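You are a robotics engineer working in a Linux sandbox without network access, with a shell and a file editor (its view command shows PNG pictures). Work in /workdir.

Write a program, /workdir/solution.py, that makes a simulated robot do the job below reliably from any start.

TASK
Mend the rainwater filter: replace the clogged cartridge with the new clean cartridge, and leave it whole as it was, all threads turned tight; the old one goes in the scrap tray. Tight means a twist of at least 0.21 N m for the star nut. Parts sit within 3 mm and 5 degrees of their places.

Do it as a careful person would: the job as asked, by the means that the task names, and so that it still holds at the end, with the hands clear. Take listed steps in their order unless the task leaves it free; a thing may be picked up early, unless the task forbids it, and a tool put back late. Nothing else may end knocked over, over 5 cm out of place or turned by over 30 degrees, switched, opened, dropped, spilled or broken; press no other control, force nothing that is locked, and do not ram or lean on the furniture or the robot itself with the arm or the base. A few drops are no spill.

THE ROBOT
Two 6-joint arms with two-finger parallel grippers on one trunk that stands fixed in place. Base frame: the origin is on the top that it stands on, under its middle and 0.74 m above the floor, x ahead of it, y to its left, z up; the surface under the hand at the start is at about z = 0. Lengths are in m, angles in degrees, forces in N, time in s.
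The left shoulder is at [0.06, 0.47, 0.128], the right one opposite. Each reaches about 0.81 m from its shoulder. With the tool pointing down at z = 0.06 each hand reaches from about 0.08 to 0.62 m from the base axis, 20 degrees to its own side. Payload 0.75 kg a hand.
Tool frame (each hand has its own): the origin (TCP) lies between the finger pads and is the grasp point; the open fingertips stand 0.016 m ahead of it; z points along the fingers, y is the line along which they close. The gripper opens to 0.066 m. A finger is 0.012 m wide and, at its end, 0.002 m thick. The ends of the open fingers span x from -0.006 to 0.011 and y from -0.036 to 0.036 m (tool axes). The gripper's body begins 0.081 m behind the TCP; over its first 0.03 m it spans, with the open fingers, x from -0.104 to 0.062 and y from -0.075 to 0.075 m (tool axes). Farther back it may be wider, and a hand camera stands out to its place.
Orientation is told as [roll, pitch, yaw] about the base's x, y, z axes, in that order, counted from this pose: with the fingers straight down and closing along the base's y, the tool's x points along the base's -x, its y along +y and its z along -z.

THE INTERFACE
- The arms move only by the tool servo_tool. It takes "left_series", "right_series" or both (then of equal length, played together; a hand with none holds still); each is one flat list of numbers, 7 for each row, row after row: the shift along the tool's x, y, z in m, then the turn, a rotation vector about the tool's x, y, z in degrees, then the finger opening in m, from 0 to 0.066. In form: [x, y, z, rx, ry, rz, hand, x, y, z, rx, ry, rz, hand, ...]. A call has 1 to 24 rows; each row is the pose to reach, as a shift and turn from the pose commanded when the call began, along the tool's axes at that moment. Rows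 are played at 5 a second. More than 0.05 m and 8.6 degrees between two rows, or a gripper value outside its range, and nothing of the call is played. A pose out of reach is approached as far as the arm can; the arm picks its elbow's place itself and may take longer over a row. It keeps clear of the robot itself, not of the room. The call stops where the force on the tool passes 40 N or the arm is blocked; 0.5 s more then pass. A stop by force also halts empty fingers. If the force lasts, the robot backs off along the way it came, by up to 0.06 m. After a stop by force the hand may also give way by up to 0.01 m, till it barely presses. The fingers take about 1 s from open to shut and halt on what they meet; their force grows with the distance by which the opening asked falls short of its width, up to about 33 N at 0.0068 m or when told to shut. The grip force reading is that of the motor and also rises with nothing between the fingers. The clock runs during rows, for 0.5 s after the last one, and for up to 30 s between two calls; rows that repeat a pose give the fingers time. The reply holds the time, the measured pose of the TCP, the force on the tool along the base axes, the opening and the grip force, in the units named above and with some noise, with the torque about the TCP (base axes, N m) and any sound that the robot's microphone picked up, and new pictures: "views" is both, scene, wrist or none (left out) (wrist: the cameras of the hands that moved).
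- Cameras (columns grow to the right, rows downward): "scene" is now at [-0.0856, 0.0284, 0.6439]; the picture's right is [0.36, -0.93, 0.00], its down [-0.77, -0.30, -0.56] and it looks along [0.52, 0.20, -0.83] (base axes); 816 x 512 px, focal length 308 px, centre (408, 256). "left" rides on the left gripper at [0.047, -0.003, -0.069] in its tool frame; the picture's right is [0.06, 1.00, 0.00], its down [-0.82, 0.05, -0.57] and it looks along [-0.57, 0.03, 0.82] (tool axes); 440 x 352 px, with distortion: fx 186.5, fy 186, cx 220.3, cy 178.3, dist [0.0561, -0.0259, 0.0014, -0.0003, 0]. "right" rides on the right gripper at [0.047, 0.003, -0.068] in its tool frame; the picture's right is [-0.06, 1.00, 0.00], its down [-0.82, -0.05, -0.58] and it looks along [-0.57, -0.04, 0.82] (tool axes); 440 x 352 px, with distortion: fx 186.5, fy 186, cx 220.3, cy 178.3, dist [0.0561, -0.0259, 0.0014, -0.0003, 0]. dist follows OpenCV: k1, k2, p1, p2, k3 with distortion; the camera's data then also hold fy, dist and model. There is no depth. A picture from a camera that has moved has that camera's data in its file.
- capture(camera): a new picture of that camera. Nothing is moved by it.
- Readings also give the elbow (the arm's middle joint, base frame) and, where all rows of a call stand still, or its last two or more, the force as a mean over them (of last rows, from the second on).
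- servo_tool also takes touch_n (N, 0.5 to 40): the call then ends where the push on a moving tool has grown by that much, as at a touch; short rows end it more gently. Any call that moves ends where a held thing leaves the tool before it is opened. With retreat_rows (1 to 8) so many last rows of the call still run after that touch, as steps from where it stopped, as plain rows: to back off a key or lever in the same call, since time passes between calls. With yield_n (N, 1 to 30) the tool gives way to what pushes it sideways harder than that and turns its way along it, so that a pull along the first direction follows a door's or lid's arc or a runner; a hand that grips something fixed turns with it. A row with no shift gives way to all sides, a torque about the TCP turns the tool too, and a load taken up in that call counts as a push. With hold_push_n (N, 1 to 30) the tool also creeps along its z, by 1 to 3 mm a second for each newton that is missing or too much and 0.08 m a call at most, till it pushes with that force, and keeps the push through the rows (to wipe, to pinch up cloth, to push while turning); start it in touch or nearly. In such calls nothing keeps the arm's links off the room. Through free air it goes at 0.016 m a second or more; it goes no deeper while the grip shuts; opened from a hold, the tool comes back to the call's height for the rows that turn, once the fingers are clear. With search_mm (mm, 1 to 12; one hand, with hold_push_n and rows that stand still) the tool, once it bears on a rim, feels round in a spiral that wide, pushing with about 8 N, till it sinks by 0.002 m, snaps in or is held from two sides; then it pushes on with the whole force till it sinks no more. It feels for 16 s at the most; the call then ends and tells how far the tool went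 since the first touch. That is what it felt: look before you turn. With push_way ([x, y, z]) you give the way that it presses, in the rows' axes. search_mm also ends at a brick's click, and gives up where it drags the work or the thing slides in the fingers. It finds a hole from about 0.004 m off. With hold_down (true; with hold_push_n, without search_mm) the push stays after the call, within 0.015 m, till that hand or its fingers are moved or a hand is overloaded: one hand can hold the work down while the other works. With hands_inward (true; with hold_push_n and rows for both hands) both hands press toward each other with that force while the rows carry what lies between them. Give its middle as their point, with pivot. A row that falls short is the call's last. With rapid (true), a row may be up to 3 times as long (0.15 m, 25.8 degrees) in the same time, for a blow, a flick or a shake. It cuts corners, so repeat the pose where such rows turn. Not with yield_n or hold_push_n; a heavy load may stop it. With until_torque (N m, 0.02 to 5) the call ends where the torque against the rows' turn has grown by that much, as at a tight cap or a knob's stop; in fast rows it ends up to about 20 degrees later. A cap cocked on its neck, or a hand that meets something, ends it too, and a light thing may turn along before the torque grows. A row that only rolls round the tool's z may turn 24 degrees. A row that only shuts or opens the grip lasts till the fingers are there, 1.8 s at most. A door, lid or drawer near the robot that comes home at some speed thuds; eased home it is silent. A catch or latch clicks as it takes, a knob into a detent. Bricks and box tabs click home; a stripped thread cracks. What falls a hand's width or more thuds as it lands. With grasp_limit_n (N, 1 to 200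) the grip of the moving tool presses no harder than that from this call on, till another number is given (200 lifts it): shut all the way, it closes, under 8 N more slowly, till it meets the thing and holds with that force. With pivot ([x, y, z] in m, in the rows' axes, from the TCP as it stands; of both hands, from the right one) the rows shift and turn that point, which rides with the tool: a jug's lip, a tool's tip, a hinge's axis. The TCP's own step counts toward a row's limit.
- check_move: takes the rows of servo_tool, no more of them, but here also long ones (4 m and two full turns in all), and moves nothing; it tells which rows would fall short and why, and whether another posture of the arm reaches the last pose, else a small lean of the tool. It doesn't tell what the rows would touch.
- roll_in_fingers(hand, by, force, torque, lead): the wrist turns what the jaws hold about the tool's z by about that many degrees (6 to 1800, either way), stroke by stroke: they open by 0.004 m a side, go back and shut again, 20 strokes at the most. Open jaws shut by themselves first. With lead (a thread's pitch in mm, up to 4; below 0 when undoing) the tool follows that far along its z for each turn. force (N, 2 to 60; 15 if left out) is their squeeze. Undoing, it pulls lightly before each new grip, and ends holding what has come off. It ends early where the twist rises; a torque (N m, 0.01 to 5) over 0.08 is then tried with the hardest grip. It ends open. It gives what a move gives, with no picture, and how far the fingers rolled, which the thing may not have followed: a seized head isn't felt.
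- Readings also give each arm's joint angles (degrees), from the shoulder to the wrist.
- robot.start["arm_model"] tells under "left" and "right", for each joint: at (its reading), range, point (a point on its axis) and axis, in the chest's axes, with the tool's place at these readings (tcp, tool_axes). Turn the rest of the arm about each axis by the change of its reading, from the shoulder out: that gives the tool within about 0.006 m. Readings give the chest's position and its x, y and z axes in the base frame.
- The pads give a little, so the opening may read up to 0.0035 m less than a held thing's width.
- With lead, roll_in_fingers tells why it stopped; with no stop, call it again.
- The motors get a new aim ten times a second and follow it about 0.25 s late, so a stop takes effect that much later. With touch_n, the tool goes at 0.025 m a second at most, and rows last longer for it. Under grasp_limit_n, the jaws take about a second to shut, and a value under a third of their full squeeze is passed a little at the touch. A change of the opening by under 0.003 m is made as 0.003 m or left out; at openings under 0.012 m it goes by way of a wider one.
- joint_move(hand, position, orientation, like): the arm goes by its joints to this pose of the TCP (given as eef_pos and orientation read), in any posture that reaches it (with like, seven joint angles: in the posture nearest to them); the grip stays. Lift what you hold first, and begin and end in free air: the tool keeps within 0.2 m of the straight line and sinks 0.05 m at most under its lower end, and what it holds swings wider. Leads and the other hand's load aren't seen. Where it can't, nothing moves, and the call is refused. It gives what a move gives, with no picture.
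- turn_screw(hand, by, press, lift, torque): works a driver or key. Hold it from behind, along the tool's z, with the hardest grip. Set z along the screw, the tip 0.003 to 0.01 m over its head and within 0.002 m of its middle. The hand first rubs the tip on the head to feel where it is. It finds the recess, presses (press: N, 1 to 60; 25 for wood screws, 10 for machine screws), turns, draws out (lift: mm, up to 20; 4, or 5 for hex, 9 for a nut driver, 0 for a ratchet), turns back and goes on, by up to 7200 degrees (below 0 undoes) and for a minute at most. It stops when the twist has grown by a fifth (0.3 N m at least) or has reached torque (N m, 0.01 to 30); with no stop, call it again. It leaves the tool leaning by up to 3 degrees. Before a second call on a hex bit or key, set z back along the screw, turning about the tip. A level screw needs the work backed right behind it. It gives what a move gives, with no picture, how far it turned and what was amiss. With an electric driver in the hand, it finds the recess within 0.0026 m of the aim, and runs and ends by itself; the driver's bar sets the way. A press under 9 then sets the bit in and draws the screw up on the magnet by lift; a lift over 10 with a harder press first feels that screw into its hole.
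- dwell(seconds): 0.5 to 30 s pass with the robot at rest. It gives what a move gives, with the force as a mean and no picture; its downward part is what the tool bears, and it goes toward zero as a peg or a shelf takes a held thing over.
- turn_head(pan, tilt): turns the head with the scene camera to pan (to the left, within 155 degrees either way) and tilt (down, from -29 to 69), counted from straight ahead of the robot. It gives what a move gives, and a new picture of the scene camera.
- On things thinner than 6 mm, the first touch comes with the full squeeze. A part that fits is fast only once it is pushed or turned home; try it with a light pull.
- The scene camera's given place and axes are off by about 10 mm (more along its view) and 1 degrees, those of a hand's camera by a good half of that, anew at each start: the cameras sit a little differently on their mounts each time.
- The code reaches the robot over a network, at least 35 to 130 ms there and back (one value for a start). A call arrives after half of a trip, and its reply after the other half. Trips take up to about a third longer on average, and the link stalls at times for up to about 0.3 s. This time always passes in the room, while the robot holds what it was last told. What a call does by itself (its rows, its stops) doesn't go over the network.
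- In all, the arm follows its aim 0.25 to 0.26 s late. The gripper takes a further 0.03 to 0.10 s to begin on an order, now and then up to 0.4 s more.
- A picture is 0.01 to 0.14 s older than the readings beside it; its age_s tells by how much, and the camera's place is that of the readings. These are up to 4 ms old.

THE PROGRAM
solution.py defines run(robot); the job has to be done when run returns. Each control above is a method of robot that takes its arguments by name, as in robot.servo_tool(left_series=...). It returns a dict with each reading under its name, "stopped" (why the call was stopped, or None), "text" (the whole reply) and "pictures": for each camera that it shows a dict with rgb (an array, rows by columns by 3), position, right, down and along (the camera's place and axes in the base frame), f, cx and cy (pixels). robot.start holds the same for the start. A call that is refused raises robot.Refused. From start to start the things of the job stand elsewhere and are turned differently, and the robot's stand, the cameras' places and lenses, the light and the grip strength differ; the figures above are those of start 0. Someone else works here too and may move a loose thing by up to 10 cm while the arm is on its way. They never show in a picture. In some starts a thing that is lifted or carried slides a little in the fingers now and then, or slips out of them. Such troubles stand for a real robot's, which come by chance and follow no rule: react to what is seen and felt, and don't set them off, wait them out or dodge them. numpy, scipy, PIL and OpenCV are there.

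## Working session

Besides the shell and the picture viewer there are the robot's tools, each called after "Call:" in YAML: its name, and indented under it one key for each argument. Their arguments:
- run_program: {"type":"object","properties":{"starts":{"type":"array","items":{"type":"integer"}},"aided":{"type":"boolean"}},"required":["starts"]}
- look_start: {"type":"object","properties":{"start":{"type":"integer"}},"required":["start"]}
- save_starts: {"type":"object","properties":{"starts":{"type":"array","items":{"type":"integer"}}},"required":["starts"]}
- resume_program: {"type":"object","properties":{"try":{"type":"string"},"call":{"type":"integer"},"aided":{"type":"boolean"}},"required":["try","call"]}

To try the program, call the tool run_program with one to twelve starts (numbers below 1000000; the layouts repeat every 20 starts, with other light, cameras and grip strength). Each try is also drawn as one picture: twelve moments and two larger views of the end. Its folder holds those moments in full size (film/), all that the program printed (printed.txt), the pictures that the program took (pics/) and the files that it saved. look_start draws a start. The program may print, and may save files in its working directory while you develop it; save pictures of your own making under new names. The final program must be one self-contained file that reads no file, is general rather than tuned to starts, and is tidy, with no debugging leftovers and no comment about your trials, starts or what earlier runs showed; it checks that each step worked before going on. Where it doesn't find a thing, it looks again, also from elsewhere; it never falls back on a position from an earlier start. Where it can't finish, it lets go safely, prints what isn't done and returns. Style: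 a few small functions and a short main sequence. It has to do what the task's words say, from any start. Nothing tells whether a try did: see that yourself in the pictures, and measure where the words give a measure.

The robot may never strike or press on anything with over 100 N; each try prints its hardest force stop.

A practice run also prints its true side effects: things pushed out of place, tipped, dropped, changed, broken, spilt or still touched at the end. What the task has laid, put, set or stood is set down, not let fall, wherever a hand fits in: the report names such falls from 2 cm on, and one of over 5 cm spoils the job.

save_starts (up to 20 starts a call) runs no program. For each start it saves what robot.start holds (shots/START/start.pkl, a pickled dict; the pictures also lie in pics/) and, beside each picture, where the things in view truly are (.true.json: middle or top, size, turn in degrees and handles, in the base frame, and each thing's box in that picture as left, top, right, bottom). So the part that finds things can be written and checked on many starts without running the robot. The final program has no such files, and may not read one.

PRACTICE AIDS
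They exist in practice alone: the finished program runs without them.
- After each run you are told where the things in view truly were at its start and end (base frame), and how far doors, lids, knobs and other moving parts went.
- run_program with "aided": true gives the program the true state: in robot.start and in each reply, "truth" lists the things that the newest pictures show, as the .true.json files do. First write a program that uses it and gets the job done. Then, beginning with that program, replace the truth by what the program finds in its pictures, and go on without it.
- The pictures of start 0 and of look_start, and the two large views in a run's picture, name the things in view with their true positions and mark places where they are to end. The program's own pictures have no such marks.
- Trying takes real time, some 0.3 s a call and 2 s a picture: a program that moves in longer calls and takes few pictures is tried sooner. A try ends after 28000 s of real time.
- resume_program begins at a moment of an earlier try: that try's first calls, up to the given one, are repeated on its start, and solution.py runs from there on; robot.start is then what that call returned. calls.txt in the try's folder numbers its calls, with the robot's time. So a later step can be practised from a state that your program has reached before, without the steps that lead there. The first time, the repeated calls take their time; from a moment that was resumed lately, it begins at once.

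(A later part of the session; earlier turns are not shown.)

View /workdir/v/a.png

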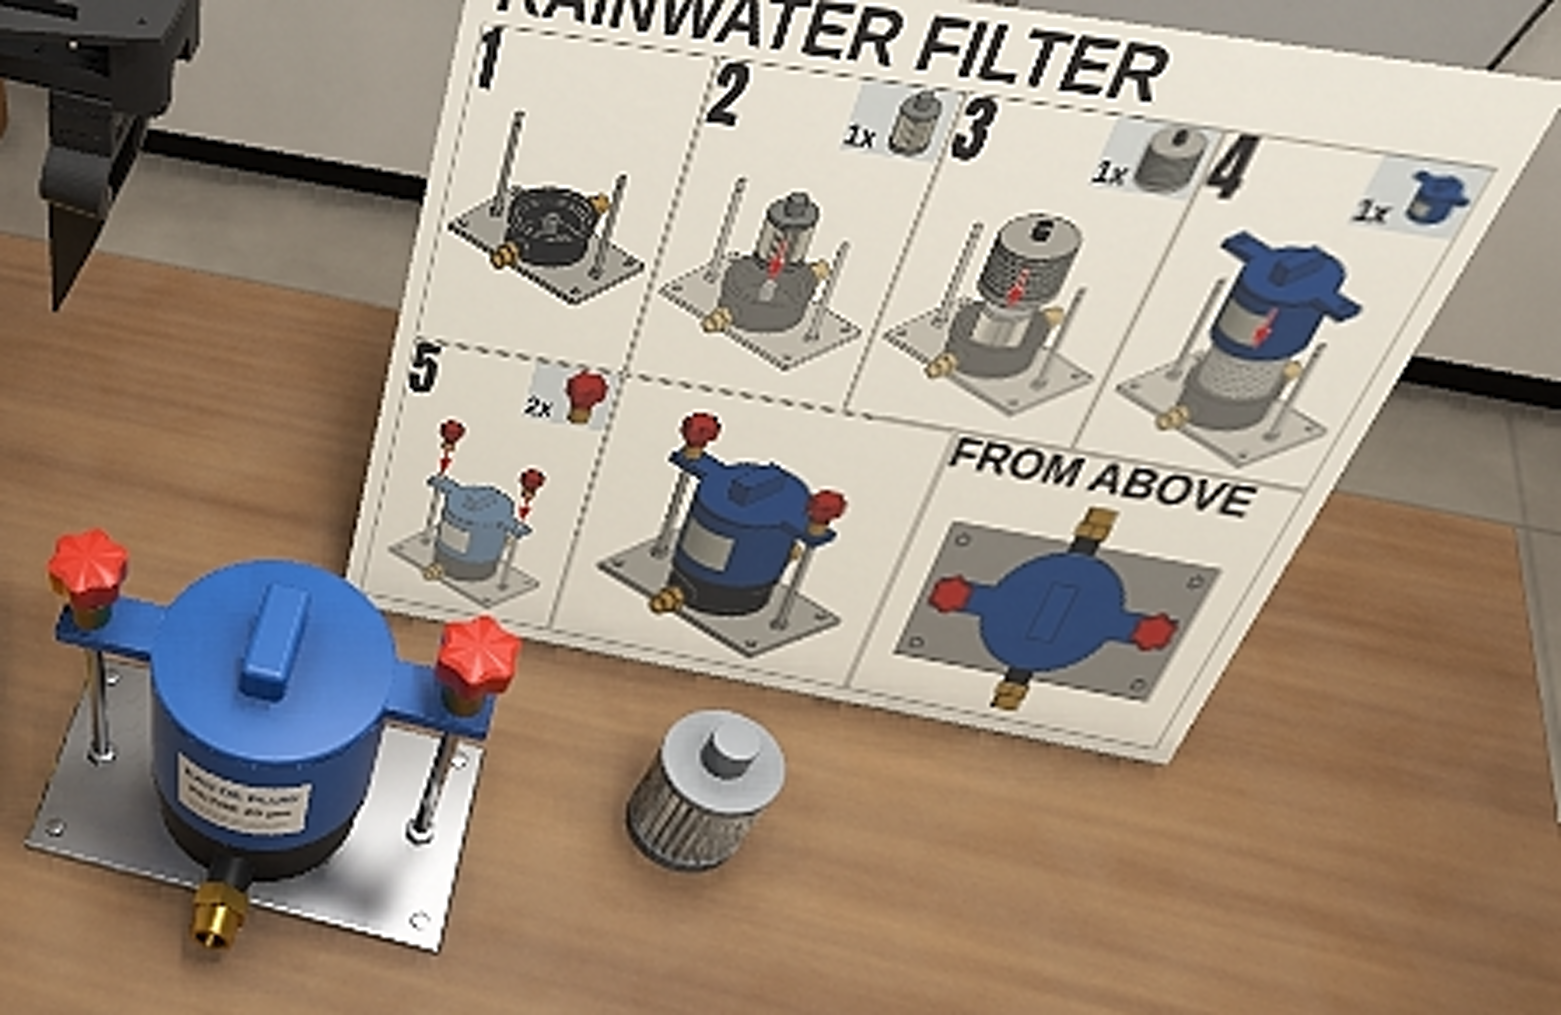

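View /workdir/v/m1.png

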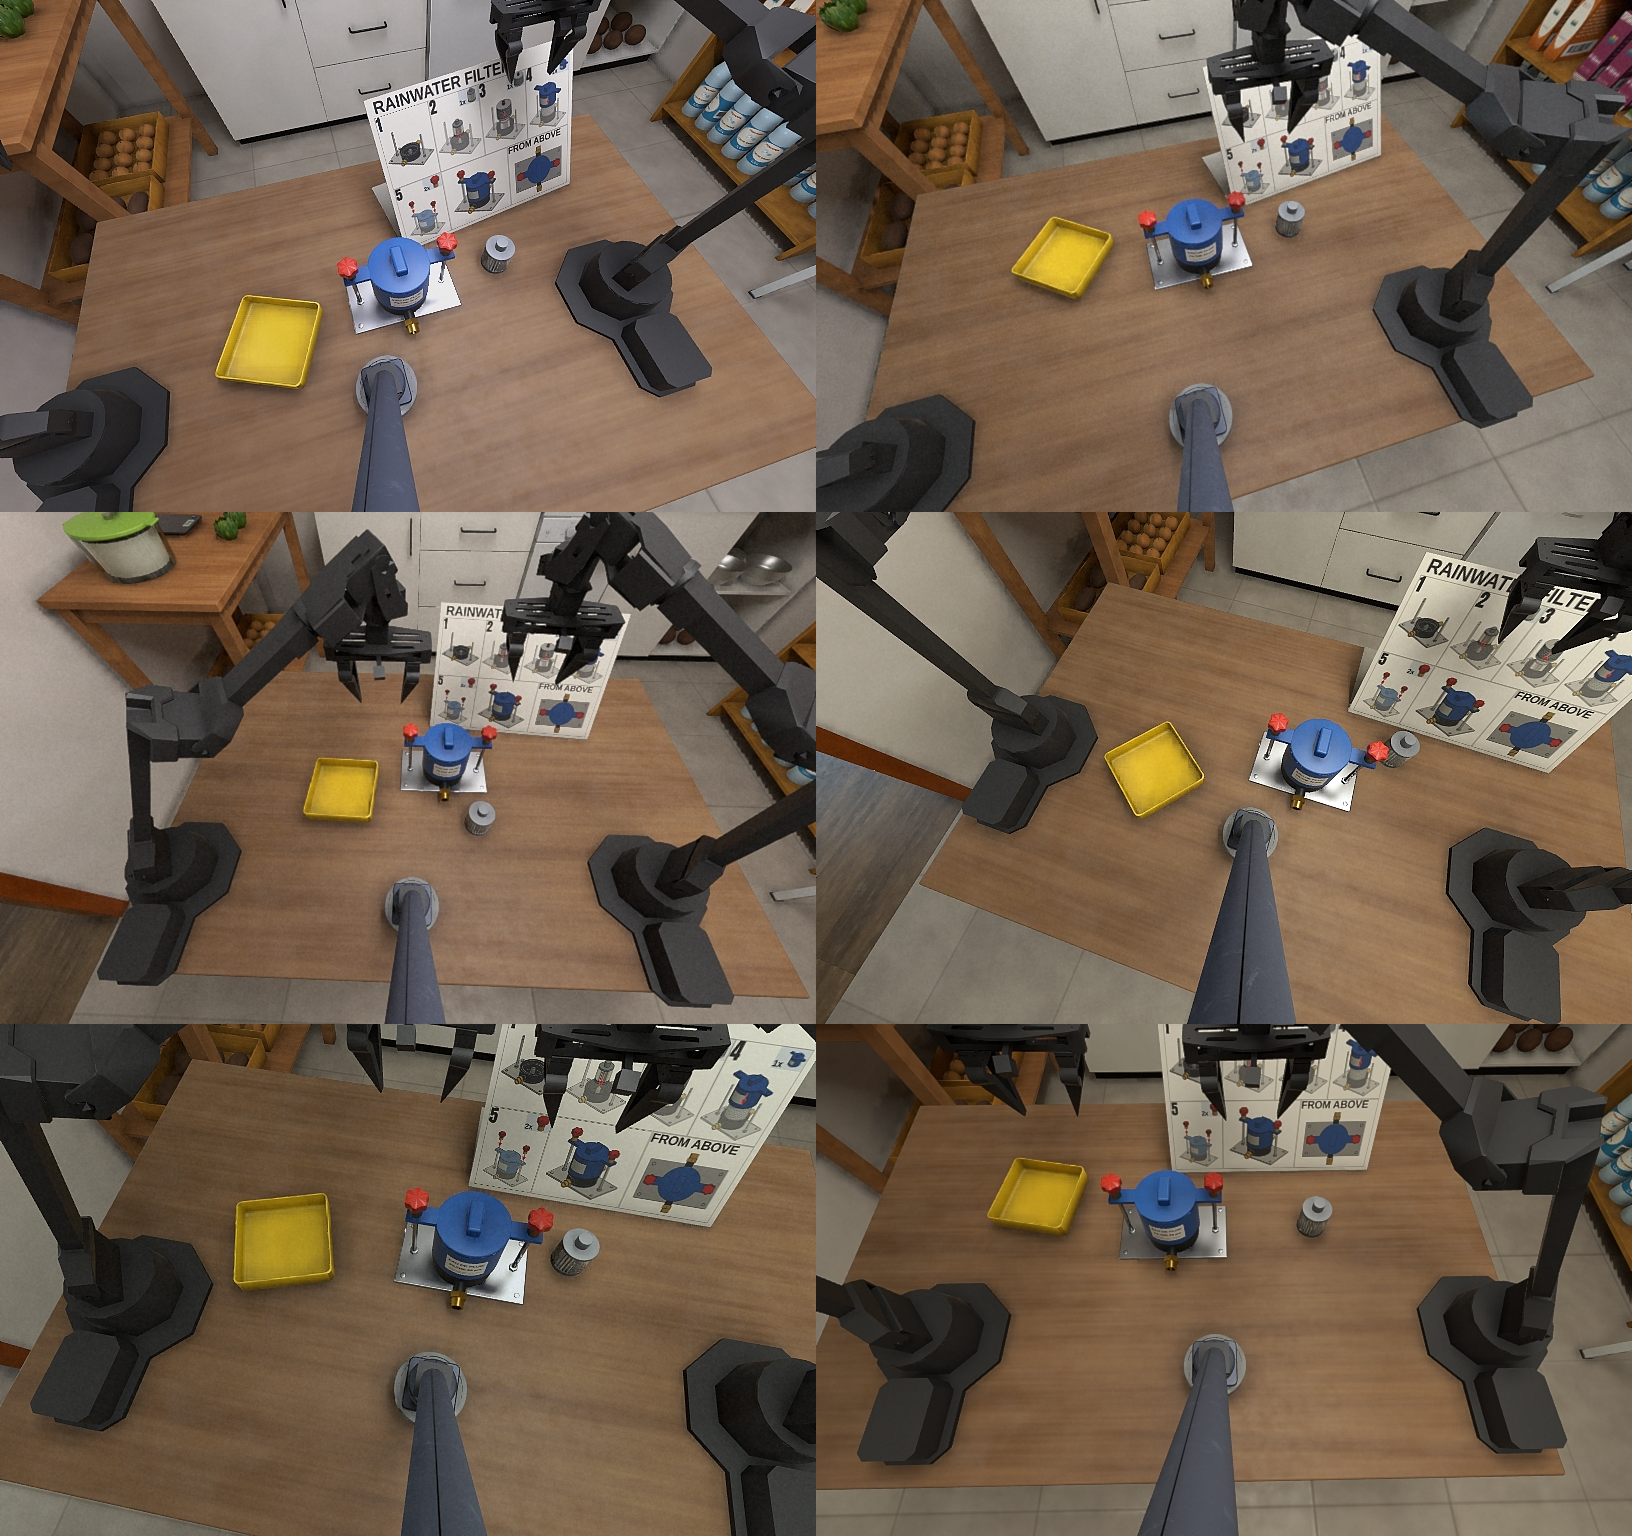

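```bash
cd /workdir; python3 -c "
import cv2,numpy as np
ims=[cv2.resize(cv2.imread(f'shots/{s}/pics/000_scene.png'),None,fx=.66,fy=.66,interpolation=cv2.INTER_AREA) for s in range(12,20)]
ims.append(ims[0]*0)
cv2.imwrite('v/a.png',np.vstack([np.hstack(ims[i:i+3]) for i in (0,3,6)]))
"
cat > solution.py <<'EOF'
import numpy as np, pickle
from scipy.spatial.transform import Rotation as Rot
R0=np.diag([-1.,1,-1])
def ori(rpy): return Rot.from_euler('xyz',rpy,degrees=True).as_matrix()@R0
LOG=[]
class Arm:
    def __init__(s,robot,h):
        s.r=robot;s.h=h;s.read(robot.start);s.cp=s.p.copy();s.cR=s.R.copy();s.g=0.066
    def read(s,o):
        s.o=o;s.p=np.array(o[s.h+'_eef_pos']);s.R=ori(o[s.h+'_orientation']);LOG.append(o)
    def go(s,p,R=None,g=None,step=0.03,**k):
        p=np.array(p,float);R=s.cR if R is None else R
        if g is not None:s.g=g
        d=s.cR.T@(p-s.cp);rv=Rot.from_matrix(s.cR.T@R).as_rotvec(degrees=True)
        n=int(max(1,np.ceil(np.linalg.norm(d)/step),np.ceil(np.linalg.norm(rv)/8)))
        rows=[]
        for i in range(1,n+1): rows+=list(d*i/n)+list(rv*i/n)+[s.g]
        o=s.r.servo_tool(**{s.h+'_series':[float(x) for x in rows]},**k)
        s.cp=p;s.cR=R;s.read(o)
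        print(s.h,o['time_s'],'cmd',p.round(4),'err',((s.p-p)*1000).round(1),Rot.from_matrix(s.R@R.T).as_rotvec(degrees=True).round(1),o[s.h+'_ft_force'],o[s.h+'_opening'],o['stopped'])
        return o
def run(robot):
    L=Arm(robot,'left');Rr=Arm(robot,'right')
    print(robot.start.get('truth'))
    o=Rr.go([0.25,-0.3,0.30],ori([0,0,0]),views='wrist')
    print(o['text'])
    for z in (0.29,0.24,0.20):
        L.go([0.27,0.112,z],ori([0,0,0]),views='wrist')
    for g in (0.04,0.02,0.0,0.066):
        L.go([0.27,0.112,0.2],g=g,views='wrist')
    for y in (-45,-90,-135,-60,45):
        L.go([0.27,0.112,0.21],ori([0,0,y]),views='both')
    L.go([0.27,0.03,0.21],ori([0,0,0]),views='both')
    for i in range(5): L.go(L.cp+[0.001,0,0],views='wrist')
    for i in range(5): L.go(L.cp-[0.001,0,0],views='wrist')
    for i in range(5): L.go(L.cp+[0,0.001,0],views='wrist')
    for i in range(5): L.go(L.cp-[0,0.001,0],views='wrist')
    for i in range(5): L.go(L.cp+[0,0,0.001],views='wrist')
    for i in range(5): L.go(L.cp-[0,0,0.001],views='wrist')
    pickle.dump(LOG,open('log.pkl','wb'))
EOF
```

```text
(no output)
```

View /workdir/v/a.png

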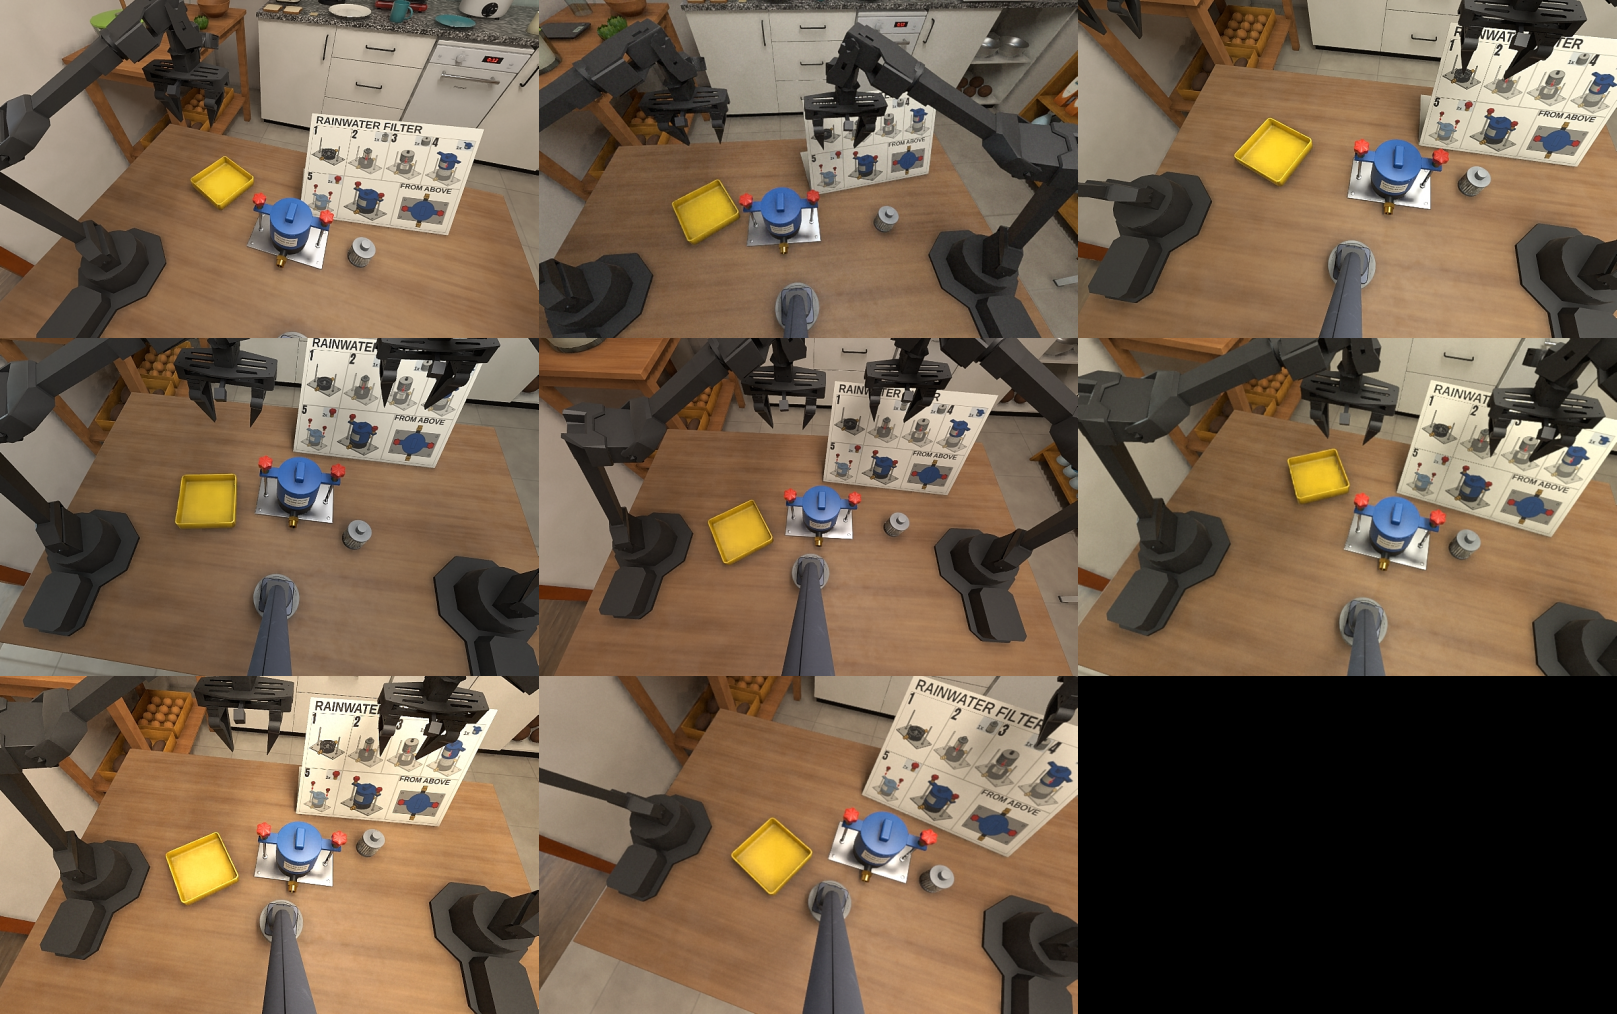

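Call:
run_program:
  starts: [0]
  aided: true

```text
start 0: the program ran to its end; ended at 51 s after 44 calls; force stops 0; side effects: none; picture: runs/002_start0/film.png
truly, at the start (base frame, m): clean cartridge middle [0.246, -0.156, 0.039], turned 179.0 degrees; filter cover middle [0.27, 0.03, 0.095], turned -90.0 degrees; star nut middle [0.27, 0.112, 0.143], turned -90.0 degrees; star nut middle [0.27, -0.052, 0.143], turned -90.0 degrees; scrap top [0.344, 0.344, 0.004], turned -69.0 degrees; leaflet middle [0.491, -0.23, 0.133], turned -86.0 degrees; scrap tray middle [0.344, 0.344, 0.018], turned -69.0 degrees
truly, at the end (base frame, m): clean cartridge middle [0.246, -0.156, 0.039], turned 179.0 degrees; filter cover middle [0.27, 0.03, 0.095], turned -90.0 degrees; star nut middle [0.27, 0.112, 0.143], turned -90.0 degrees; star nut middle [0.27, -0.052, 0.143], turned -90.0 degrees; scrap top [0.344, 0.344, 0.004], turned -69.0 degrees; leaflet middle [0.491, -0.23, 0.133], turned -86.0 degrees; scrap tray middle [0.344, 0.344, 0.018], turned -69.0 degrees
10.2, -5.1] 0.0659 None
left 29.8 cmd [0.274 0.03  0.21 ] err [ 0.6 -0.6  1.9] [-0.2 -0.2  0.2] [-1.1, 0.8, 1.3] 0.0659 None
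left 30.6 cmd [0.273 0.03  0.21 ] err [ 1.6 -0.6  1.8] [-0.2 -0.2  0.2] [0.9, -0.9, 0.9] 0.0659 None
left 31.5 cmd [0.272 0.03  0.21 ] err [ 1.8  0.2 -0.6] [ 0.1 -0.1  0.2] [2.7, -6.2, 4.9] 0.0659 None
left 32.4 cmd [0.271 0.03  0.21 ] err [ 1.2 -0.5 -0.9] [0.2 0.  0.1] [3.3, -6.7, 3.3] 0.0659 None
left 33.2 cmd [0.27 0.03 0.21] err [ 1.6 -0.4 -3.7] [0.4 0.1 0.1] [4.2, -8.9, 3.9] 0.0659 None
left 34.1 cmd [0.27  0.031 0.21 ] err [ 1.4 -1.  -5.2] [0.5 0.1 0.1] [5.2, -9.6, 4.1] 0.0659 None
left 35.0 cmd [0.27  0.032 0.21 ] err [ 1.  -1.2 -7.5] [0.8 0.3 0.1] [6.3, -12.1, 3.7] 0.0659 None
left 35.8 cmd [0.27  0.033 0.21 ] err [ 0.9 -2.1 -8.2] [0.9 0.3 0.1] [6.9, -11.9, 4.3] 0.0659 None
left 36.7 cmd [0.27  0.034 0.21 ] err [ 0.5 -2.2 -9.4] [1.  0.4 0.1] [6.4, -12.8, 3.8] 0.0659 None
left 37.6 cmd [0.27  0.035 0.21 ] err [ 0.1 -2.3 -9. ] [1.  0.4 0.1] [5.5, -13.5, 3.7] 0.0659 None
left 38.5 cmd [0.27  0.034 0.21 ] err [ 0.2 -1.2 -8.8] [1.  0.4 0.1] [0.9, -3.3, -1.9] 0.0659 None
left 39.4 cmd [0.27  0.033 0.21 ] err [ 0.6 -1.  -7.7] [0.7 0.2 0.1] [0.2, 2.0, -3.3] 0.0659 None
left 40.2 cmd [0.27  0.032 0.21 ] err [ 0.6  0.  -7.5] [0.7 0.2 0.1] [-1.3, 1.4, -3.6] 0.0659 None
left 41.1 cmd [0.27  0.031 0.21 ] err [ 0.6  0.6 -6.3] [0.6 0.2 0.1] [-2.7, 3.6, -3.3] 0.0659 None
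left 42.0 cmd [0.27 0.03 0.21] err [ 1.3  0.5 -2.4] [ 0.1 -0.1  0.1] [-3.9, 7.7, -4.8] 0.0659 None
left 42.9 cmd [0.27  0.03  0.211] err [ 1.3  0.4 -1.2] [ 0.  -0.1  0.1] [-4.3, 8.7, -3.8] 0.0659 None
left 43.8 cmd [0.27  0.03  0.212] err [ 1.3  0.5 -0.8] [-0.1 -0.1  0.1] [-4.2, 9.6, -4.7] 0.0659 None
left 44.7 cmd [0.27  0.03  0.213] err [1.  0.4 0. ] [-0.1 -0.1  0.1] [-3.6, 9.2, -5.4] 0.0659 None
left 45.5 cmd [0.27  0.03  0.214] err [0.9 0.8 0.1] [-0.1 -0.1  0.1] [-4.9, 9.3, -4.7] 0.0659 None
left 46.4 cmd [0.27  0.03  0.215] err [1.1 0.7 0.2] [-0.1 -0.1  0.1] [-4.8, 9.1, -4.9] 0.0659 None
left 47.2 cmd [0.27  0.03  0.214] err [1.1 0.7 1.3] [-0.1 -0.1  0.1] [-1.9, 2.9, -0.5] 0.0659 None
left 48.1 cmd [0.27  0.03  0.213] err [1.2 0.6 2.2] [-0.1 -0.1  0.1] [0.5, -0.2, 2.0] 0.0659 None
left 49.0 cmd [0.27  0.03  0.212] err [1.3 0.2 2.5] [-0.2 -0.2  0.1] [1.4, -3.1, 3.0] 0.0659 None
left 49.8 cmd [0.27  0.03  0.211] err [1.3 0.  3.3] [-0.3 -0.2  0.1] [0.0, -1.1, 3.5] 0.0659 None
left 50.7 cmd [0.27 0.03 0.21] err [ 1.3 -0.1  0.4] [-0.1 -0.1  0.1] [2.5, -3.6, 3.8] 0.0659 None
```

```bash
cd /workdir; ls runs runs/002_start0 runs/002_start0/pics | head -40; sed -n 2,42p runs/002_start0/printed.txt | cut -c1-200; head -5 runs/002_start0/calls.txt | cut -c1-300
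cat > mont.py <<'EOF'
import sys,cv2,numpy as np
def mont(ims,cols,out='v/a.png',s=1,names=None):
    h=max(i.shape[0] for i in ims);w=max(i.shape[1] for i in ims)
    o=[]
    for k,i in enumerate(ims):
        c=np.zeros((h,w,3),np.uint8);c[:i.shape[0],:i.shape[1]]=i
        if s!=1:c=cv2.resize(c,None,fx=s,fy=s,interpolation=cv2.INTER_CUBIC if s>1 else cv2.INTER_AREA)
        if names: cv2.putText(c,str(names[k]),(4,c.shape[0]-6),0,0.45,(0,255,0),1)
        o.append(c)
    while len(o)%cols:o.append(o[0]*0)
    cv2.imwrite(out,np.vstack([np.hstack(o[i:i+cols]) for i in range(0,len(o),cols)]))
if __name__=='__main__':
    f=sys.argv[3:]
    mont([cv2.imread(x) for x in f],int(sys.argv[1]),s=float(sys.argv[2]),names=[x.split('/')[-1][:-4] for x in f])
EOF
python3 mont.py 4 1 $(ls runs/002_start0/pics/*left.png | sed -n '2,7p;9,14p')
```

```text
runs:
002_start0

runs/002_start0:
calls.txt
film
film.png
log.pkl
pics
printed.txt
solution.py

runs/002_start0/pics:
000_left.json
000_left.png
000_right.json
000_right.png
000_scene.json
000_scene.png
001_right.json
001_right.png
002_left.json
002_left.png
003_left.json
003_left.png
004_left.json
004_left.png
006_left.json
006_left.png
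007_left.json
007_left.png
008_left.json
008_left.png
009_left.json
009_left.png
011_left.json
011_left.png
011_scene.json
011_scene.png
012_left.json
right 2.2 cmd [ 0.25 -0.3   0.3 ] err [-0.5  4.1  0.4] [ 0.5 -0.2 -0.2] [4.3, 4.4, 3.3] 0.066 None
time_s: 2.2
left_eef_pos: [0.3115, 0.1663, 0.2938]
left_orientation: [0.6, 0.5, -0.2]
left_ft_force: [-0.4, -0.1, -0.2]
left_torque: [-0.03, 0.03, 0.01]
left_opening: 0.066
left_finger_force: 0.2
left_joint angles: [50.3, 9.4, 0.0, 65.2, 0.0, 106.2, 50.1]
left_elbow: [0.1289, 0.3868, 0.4138]
right_eef_pos: [0.2495, -0.2959, 0.3004]
right_orientation: [0.5, -0.2, -0.2]
right_ft_force: [4.3, 4.4, 3.3]
right_torque: [0.18, -0.13, -0.01]
right_opening: 0.066
right_finger_force: 0.0
right_joint angles: [42.4, -18.0, 0.0, 94.8, 0.3, 102.8, 42.6]
right_elbow: [0.0331, -0.4939, 0.432]
right joints allow a turn about the tool's z of: [130.0, -210.0]
chest position: [-0.0, -0.0, 0.1279]
chest axes: [[1.0, 0.0, 0.0], [0.0, 1.0, 0.0], [0.0, 0.0, 1.0]]
head pan, tilt: [20.9, 55.9]
left 3.5 cmd [0.27  0.112 0.29 ] err [-0.2  0.9  1.6] [ 0.1 -0.  -0.4] [-4.3, 8.0, -6.4] 0.066 None
left 4.6 cmd [0.27  0.112 0.24 ] err [ 1.6 -2.1 -4.9] [ 1.1  0.6 -0.3] [5.3, -9.1, 3.2] 0.066 None
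left 5.6 cmd [0.27  0.112 0.2  ] err [ 0.3 -0.5 -4.9] [ 1.   0.6 -0.3] [4.6, -8.8, 2.8] 0.066 None
left 6.9 cmd [0.27  0.112 0.2  ] err [ 0.3 -0.4 -5.4] [ 0.8  0.4 -0.1] [4.0, -7.8, 2.3] 0.04 None
left 8.0 cmd [0.27  0.112 0.2  ] err [ 0.6 -0.7 -5.4] [ 0.7  0.3 -0.1] [5.4, -9.7, 1.7] 0.02 None
left 9.1 cmd [0.27  0.112 0.2  ] err [ 0.8 -0.4 -5.4] [ 0.7  0.2 -0.1] [3.6, -4.7, -0.1] 0.0 None
left 10.7 cmd [0.27  0.112 0.2  ] err [ 0.2 -0.1 -5.2] [ 0.5  0.2 -0.1] [4.7, -8.0, 2.4] 0.0659 None
left 12.7 cmd [0.27  0.112 0.21 ] err [ 0.3  0.3 -4.7] [0.8 0.2 0.3] [-0.5, 1.4, -3.6] 0.0659 None
left 14.6 cmd [0.27  0.112 0.21 ] err [ 0.5  0.3 -3.8] [0.7 0.1 0.5] [-0.5, -0.2, -2.1] 0.0659 None
left 16.5 cmd [0.27  0.112 0.21 ] err [ 0.5 -0.1 -2.8] [0.6 0.1 0.5] [0.6, 0.0, -0.3] 0.0659 None
left 19.2 cmd [0.27  0.112 0.21 ] err [ 0.4 -0.2 -2.7] [ 0.5  0.1 -0.1] [2.7, -4.0, 0.5] 0.0659 None
left 22.6 cmd [0.27  0.112 0.21 ] err [-0.1 -0.6 -2.5] [ 0.6  0.1 -0.4] [0.7, -0.5, -2.1] 0.0659 None
left 24.6 cmd [0.27 0.03 0.21] err [1.2 1.3 0.9] [-0.2 -0.2  0.5] [-5.2, 9.7, -4.4] 0.0659 None
left 25.5 cmd [0.271 0.03  0.21 ] err [0.4 0.9 1.2] [-0.2 -0.2  0.4] [-5.1, 9.4, -4.3] 0.0659 None
left 26.4 cmd [0.272 0.03  0.21 ] err [-0.2  0.2  1.3] [-0.2 -0.2  0.3] [-4.4, 10.8, -3.9] 0.0659 None
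left 27.2 cmd [0.273 0.03  0.21 ] err [-1.4  0.   1.9] [-0.2 -0.2  0.2] [-5.1, 10.0, -4.9] 0.0659 None
left 28.1 cmd [0.274 0.03  0.21 ] err [-1.   0.5  2. ] [-0.2 -0.2  0.2] [-5.2, 9.7, -4.6] 0.0659 None
left 28.9 cmd [0.275 0.03  0.21 ] err [-0.8 -0.6  1.7] [-0.2 -0.2  0.2] [-4.6, 10.2, -5.1] 0.0659 None
left 29.8 cmd [0.274 0.03  0.21 ] err [ 0.6 -0.6  1.9] [-0.2 -0.2  0.2] [-1.1, 0.8, 1.3] 0.0659 None
1 2.2 s servo_tool
2 3.5 s servo_tool
3 4.6 s servo_tool
4 5.6 s servo_tool
5 6.9 s servo_tool
```

View /workdir/v/a.png

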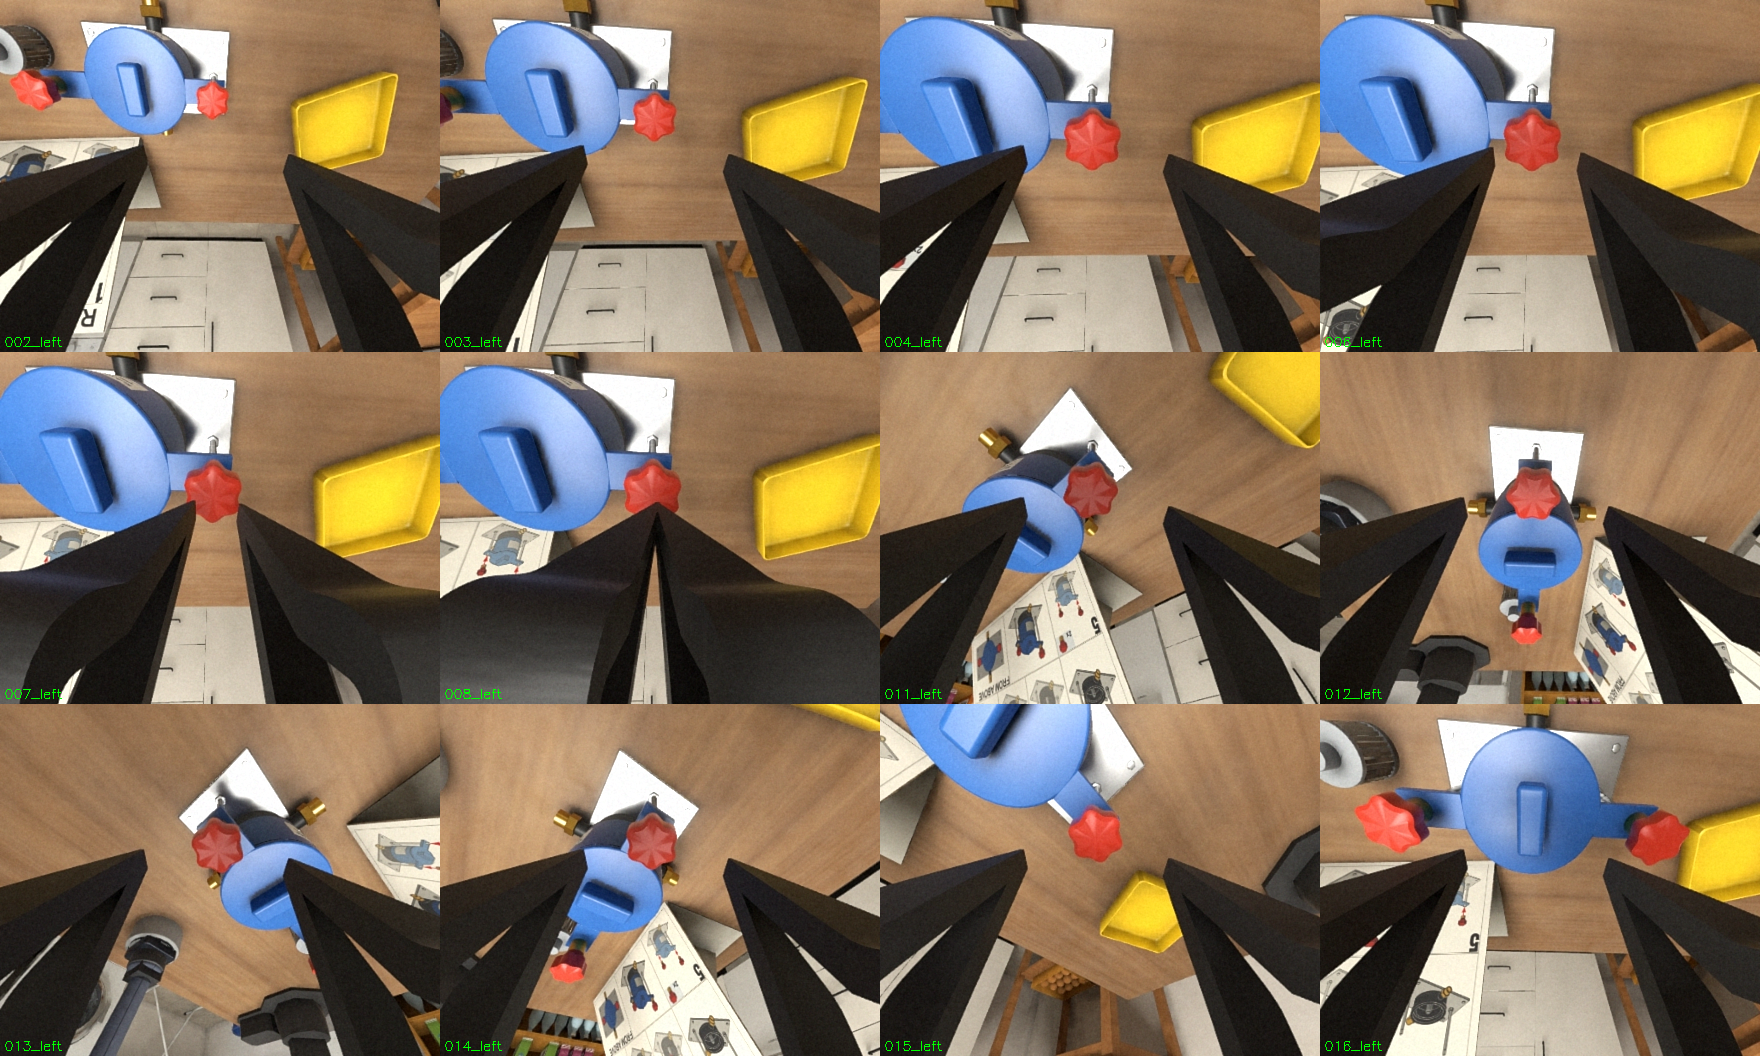

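```bash
cd /workdir
cat > geo.py <<'EOF'
import numpy as np,cv2,pickle
from scipy.spatial.transform import Rotation as Rot
R0=np.diag([-1.,1,-1])
def ori(rpy): return Rot.from_euler('xyz',rpy,degrees=True).as_matrix()@R0
def T(R,p):
    M=np.eye(4);M[:3,:3]=R;M[:3,3]=p;return M
def camT(c):
    R=np.array([c['right'],c['down'],c['along']]).T
    return T(Rot.from_matrix(R).as_matrix(),c['position'])
def proj(c,M,P):
    q=(np.atleast_2d(P)-M[:3,3])@M[:3,:3]
    x,y=q[:,0]/q[:,2],q[:,1]/q[:,2]
    if 'dist' in c:
        k1,k2,p1,p2,k3=c['dist'];r=x*x+y*y;f=1+k1*r+k2*r*r
        x,y=x*f+2*p1*x*y+p2*(r+2*x*x),y*f+p1*(r+2*y*y)+2*p2*x*y
    return np.c_[x*c['f']+c['cx'],y*c.get('fy',c['f'])+c['cy']]
def ray(c,M,uv):
    K=np.array([[c['f'],0,c['cx']],[0,c.get('fy',c['f']),c['cy']],[0,0,1]])
    n=cv2.undistortPoints(np.array(uv,float).reshape(-1,1,2),K,np.array(c.get('dist',np.zeros(5)),float)).reshape(-1,2)
    return np.c_[n,np.ones(len(n))]@M[:3,:3].T
def onz(c,M,uv,z):
    d=ray(c,M,uv);return M[:3,3]+d*((z-M[2,3])/d[:,2])[:,None]
EOF
python3 -c "
import cv2,numpy as np
from mont import mont
a=cv2.imread('runs/002_start0/pics/016_left.png')[0:200,0:400]
b=cv2.imread('runs/002_start0/pics/011_left.png')[10:210,0:400]
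mont([a,b],1,s=4)
"
```

```text
(no output)
```

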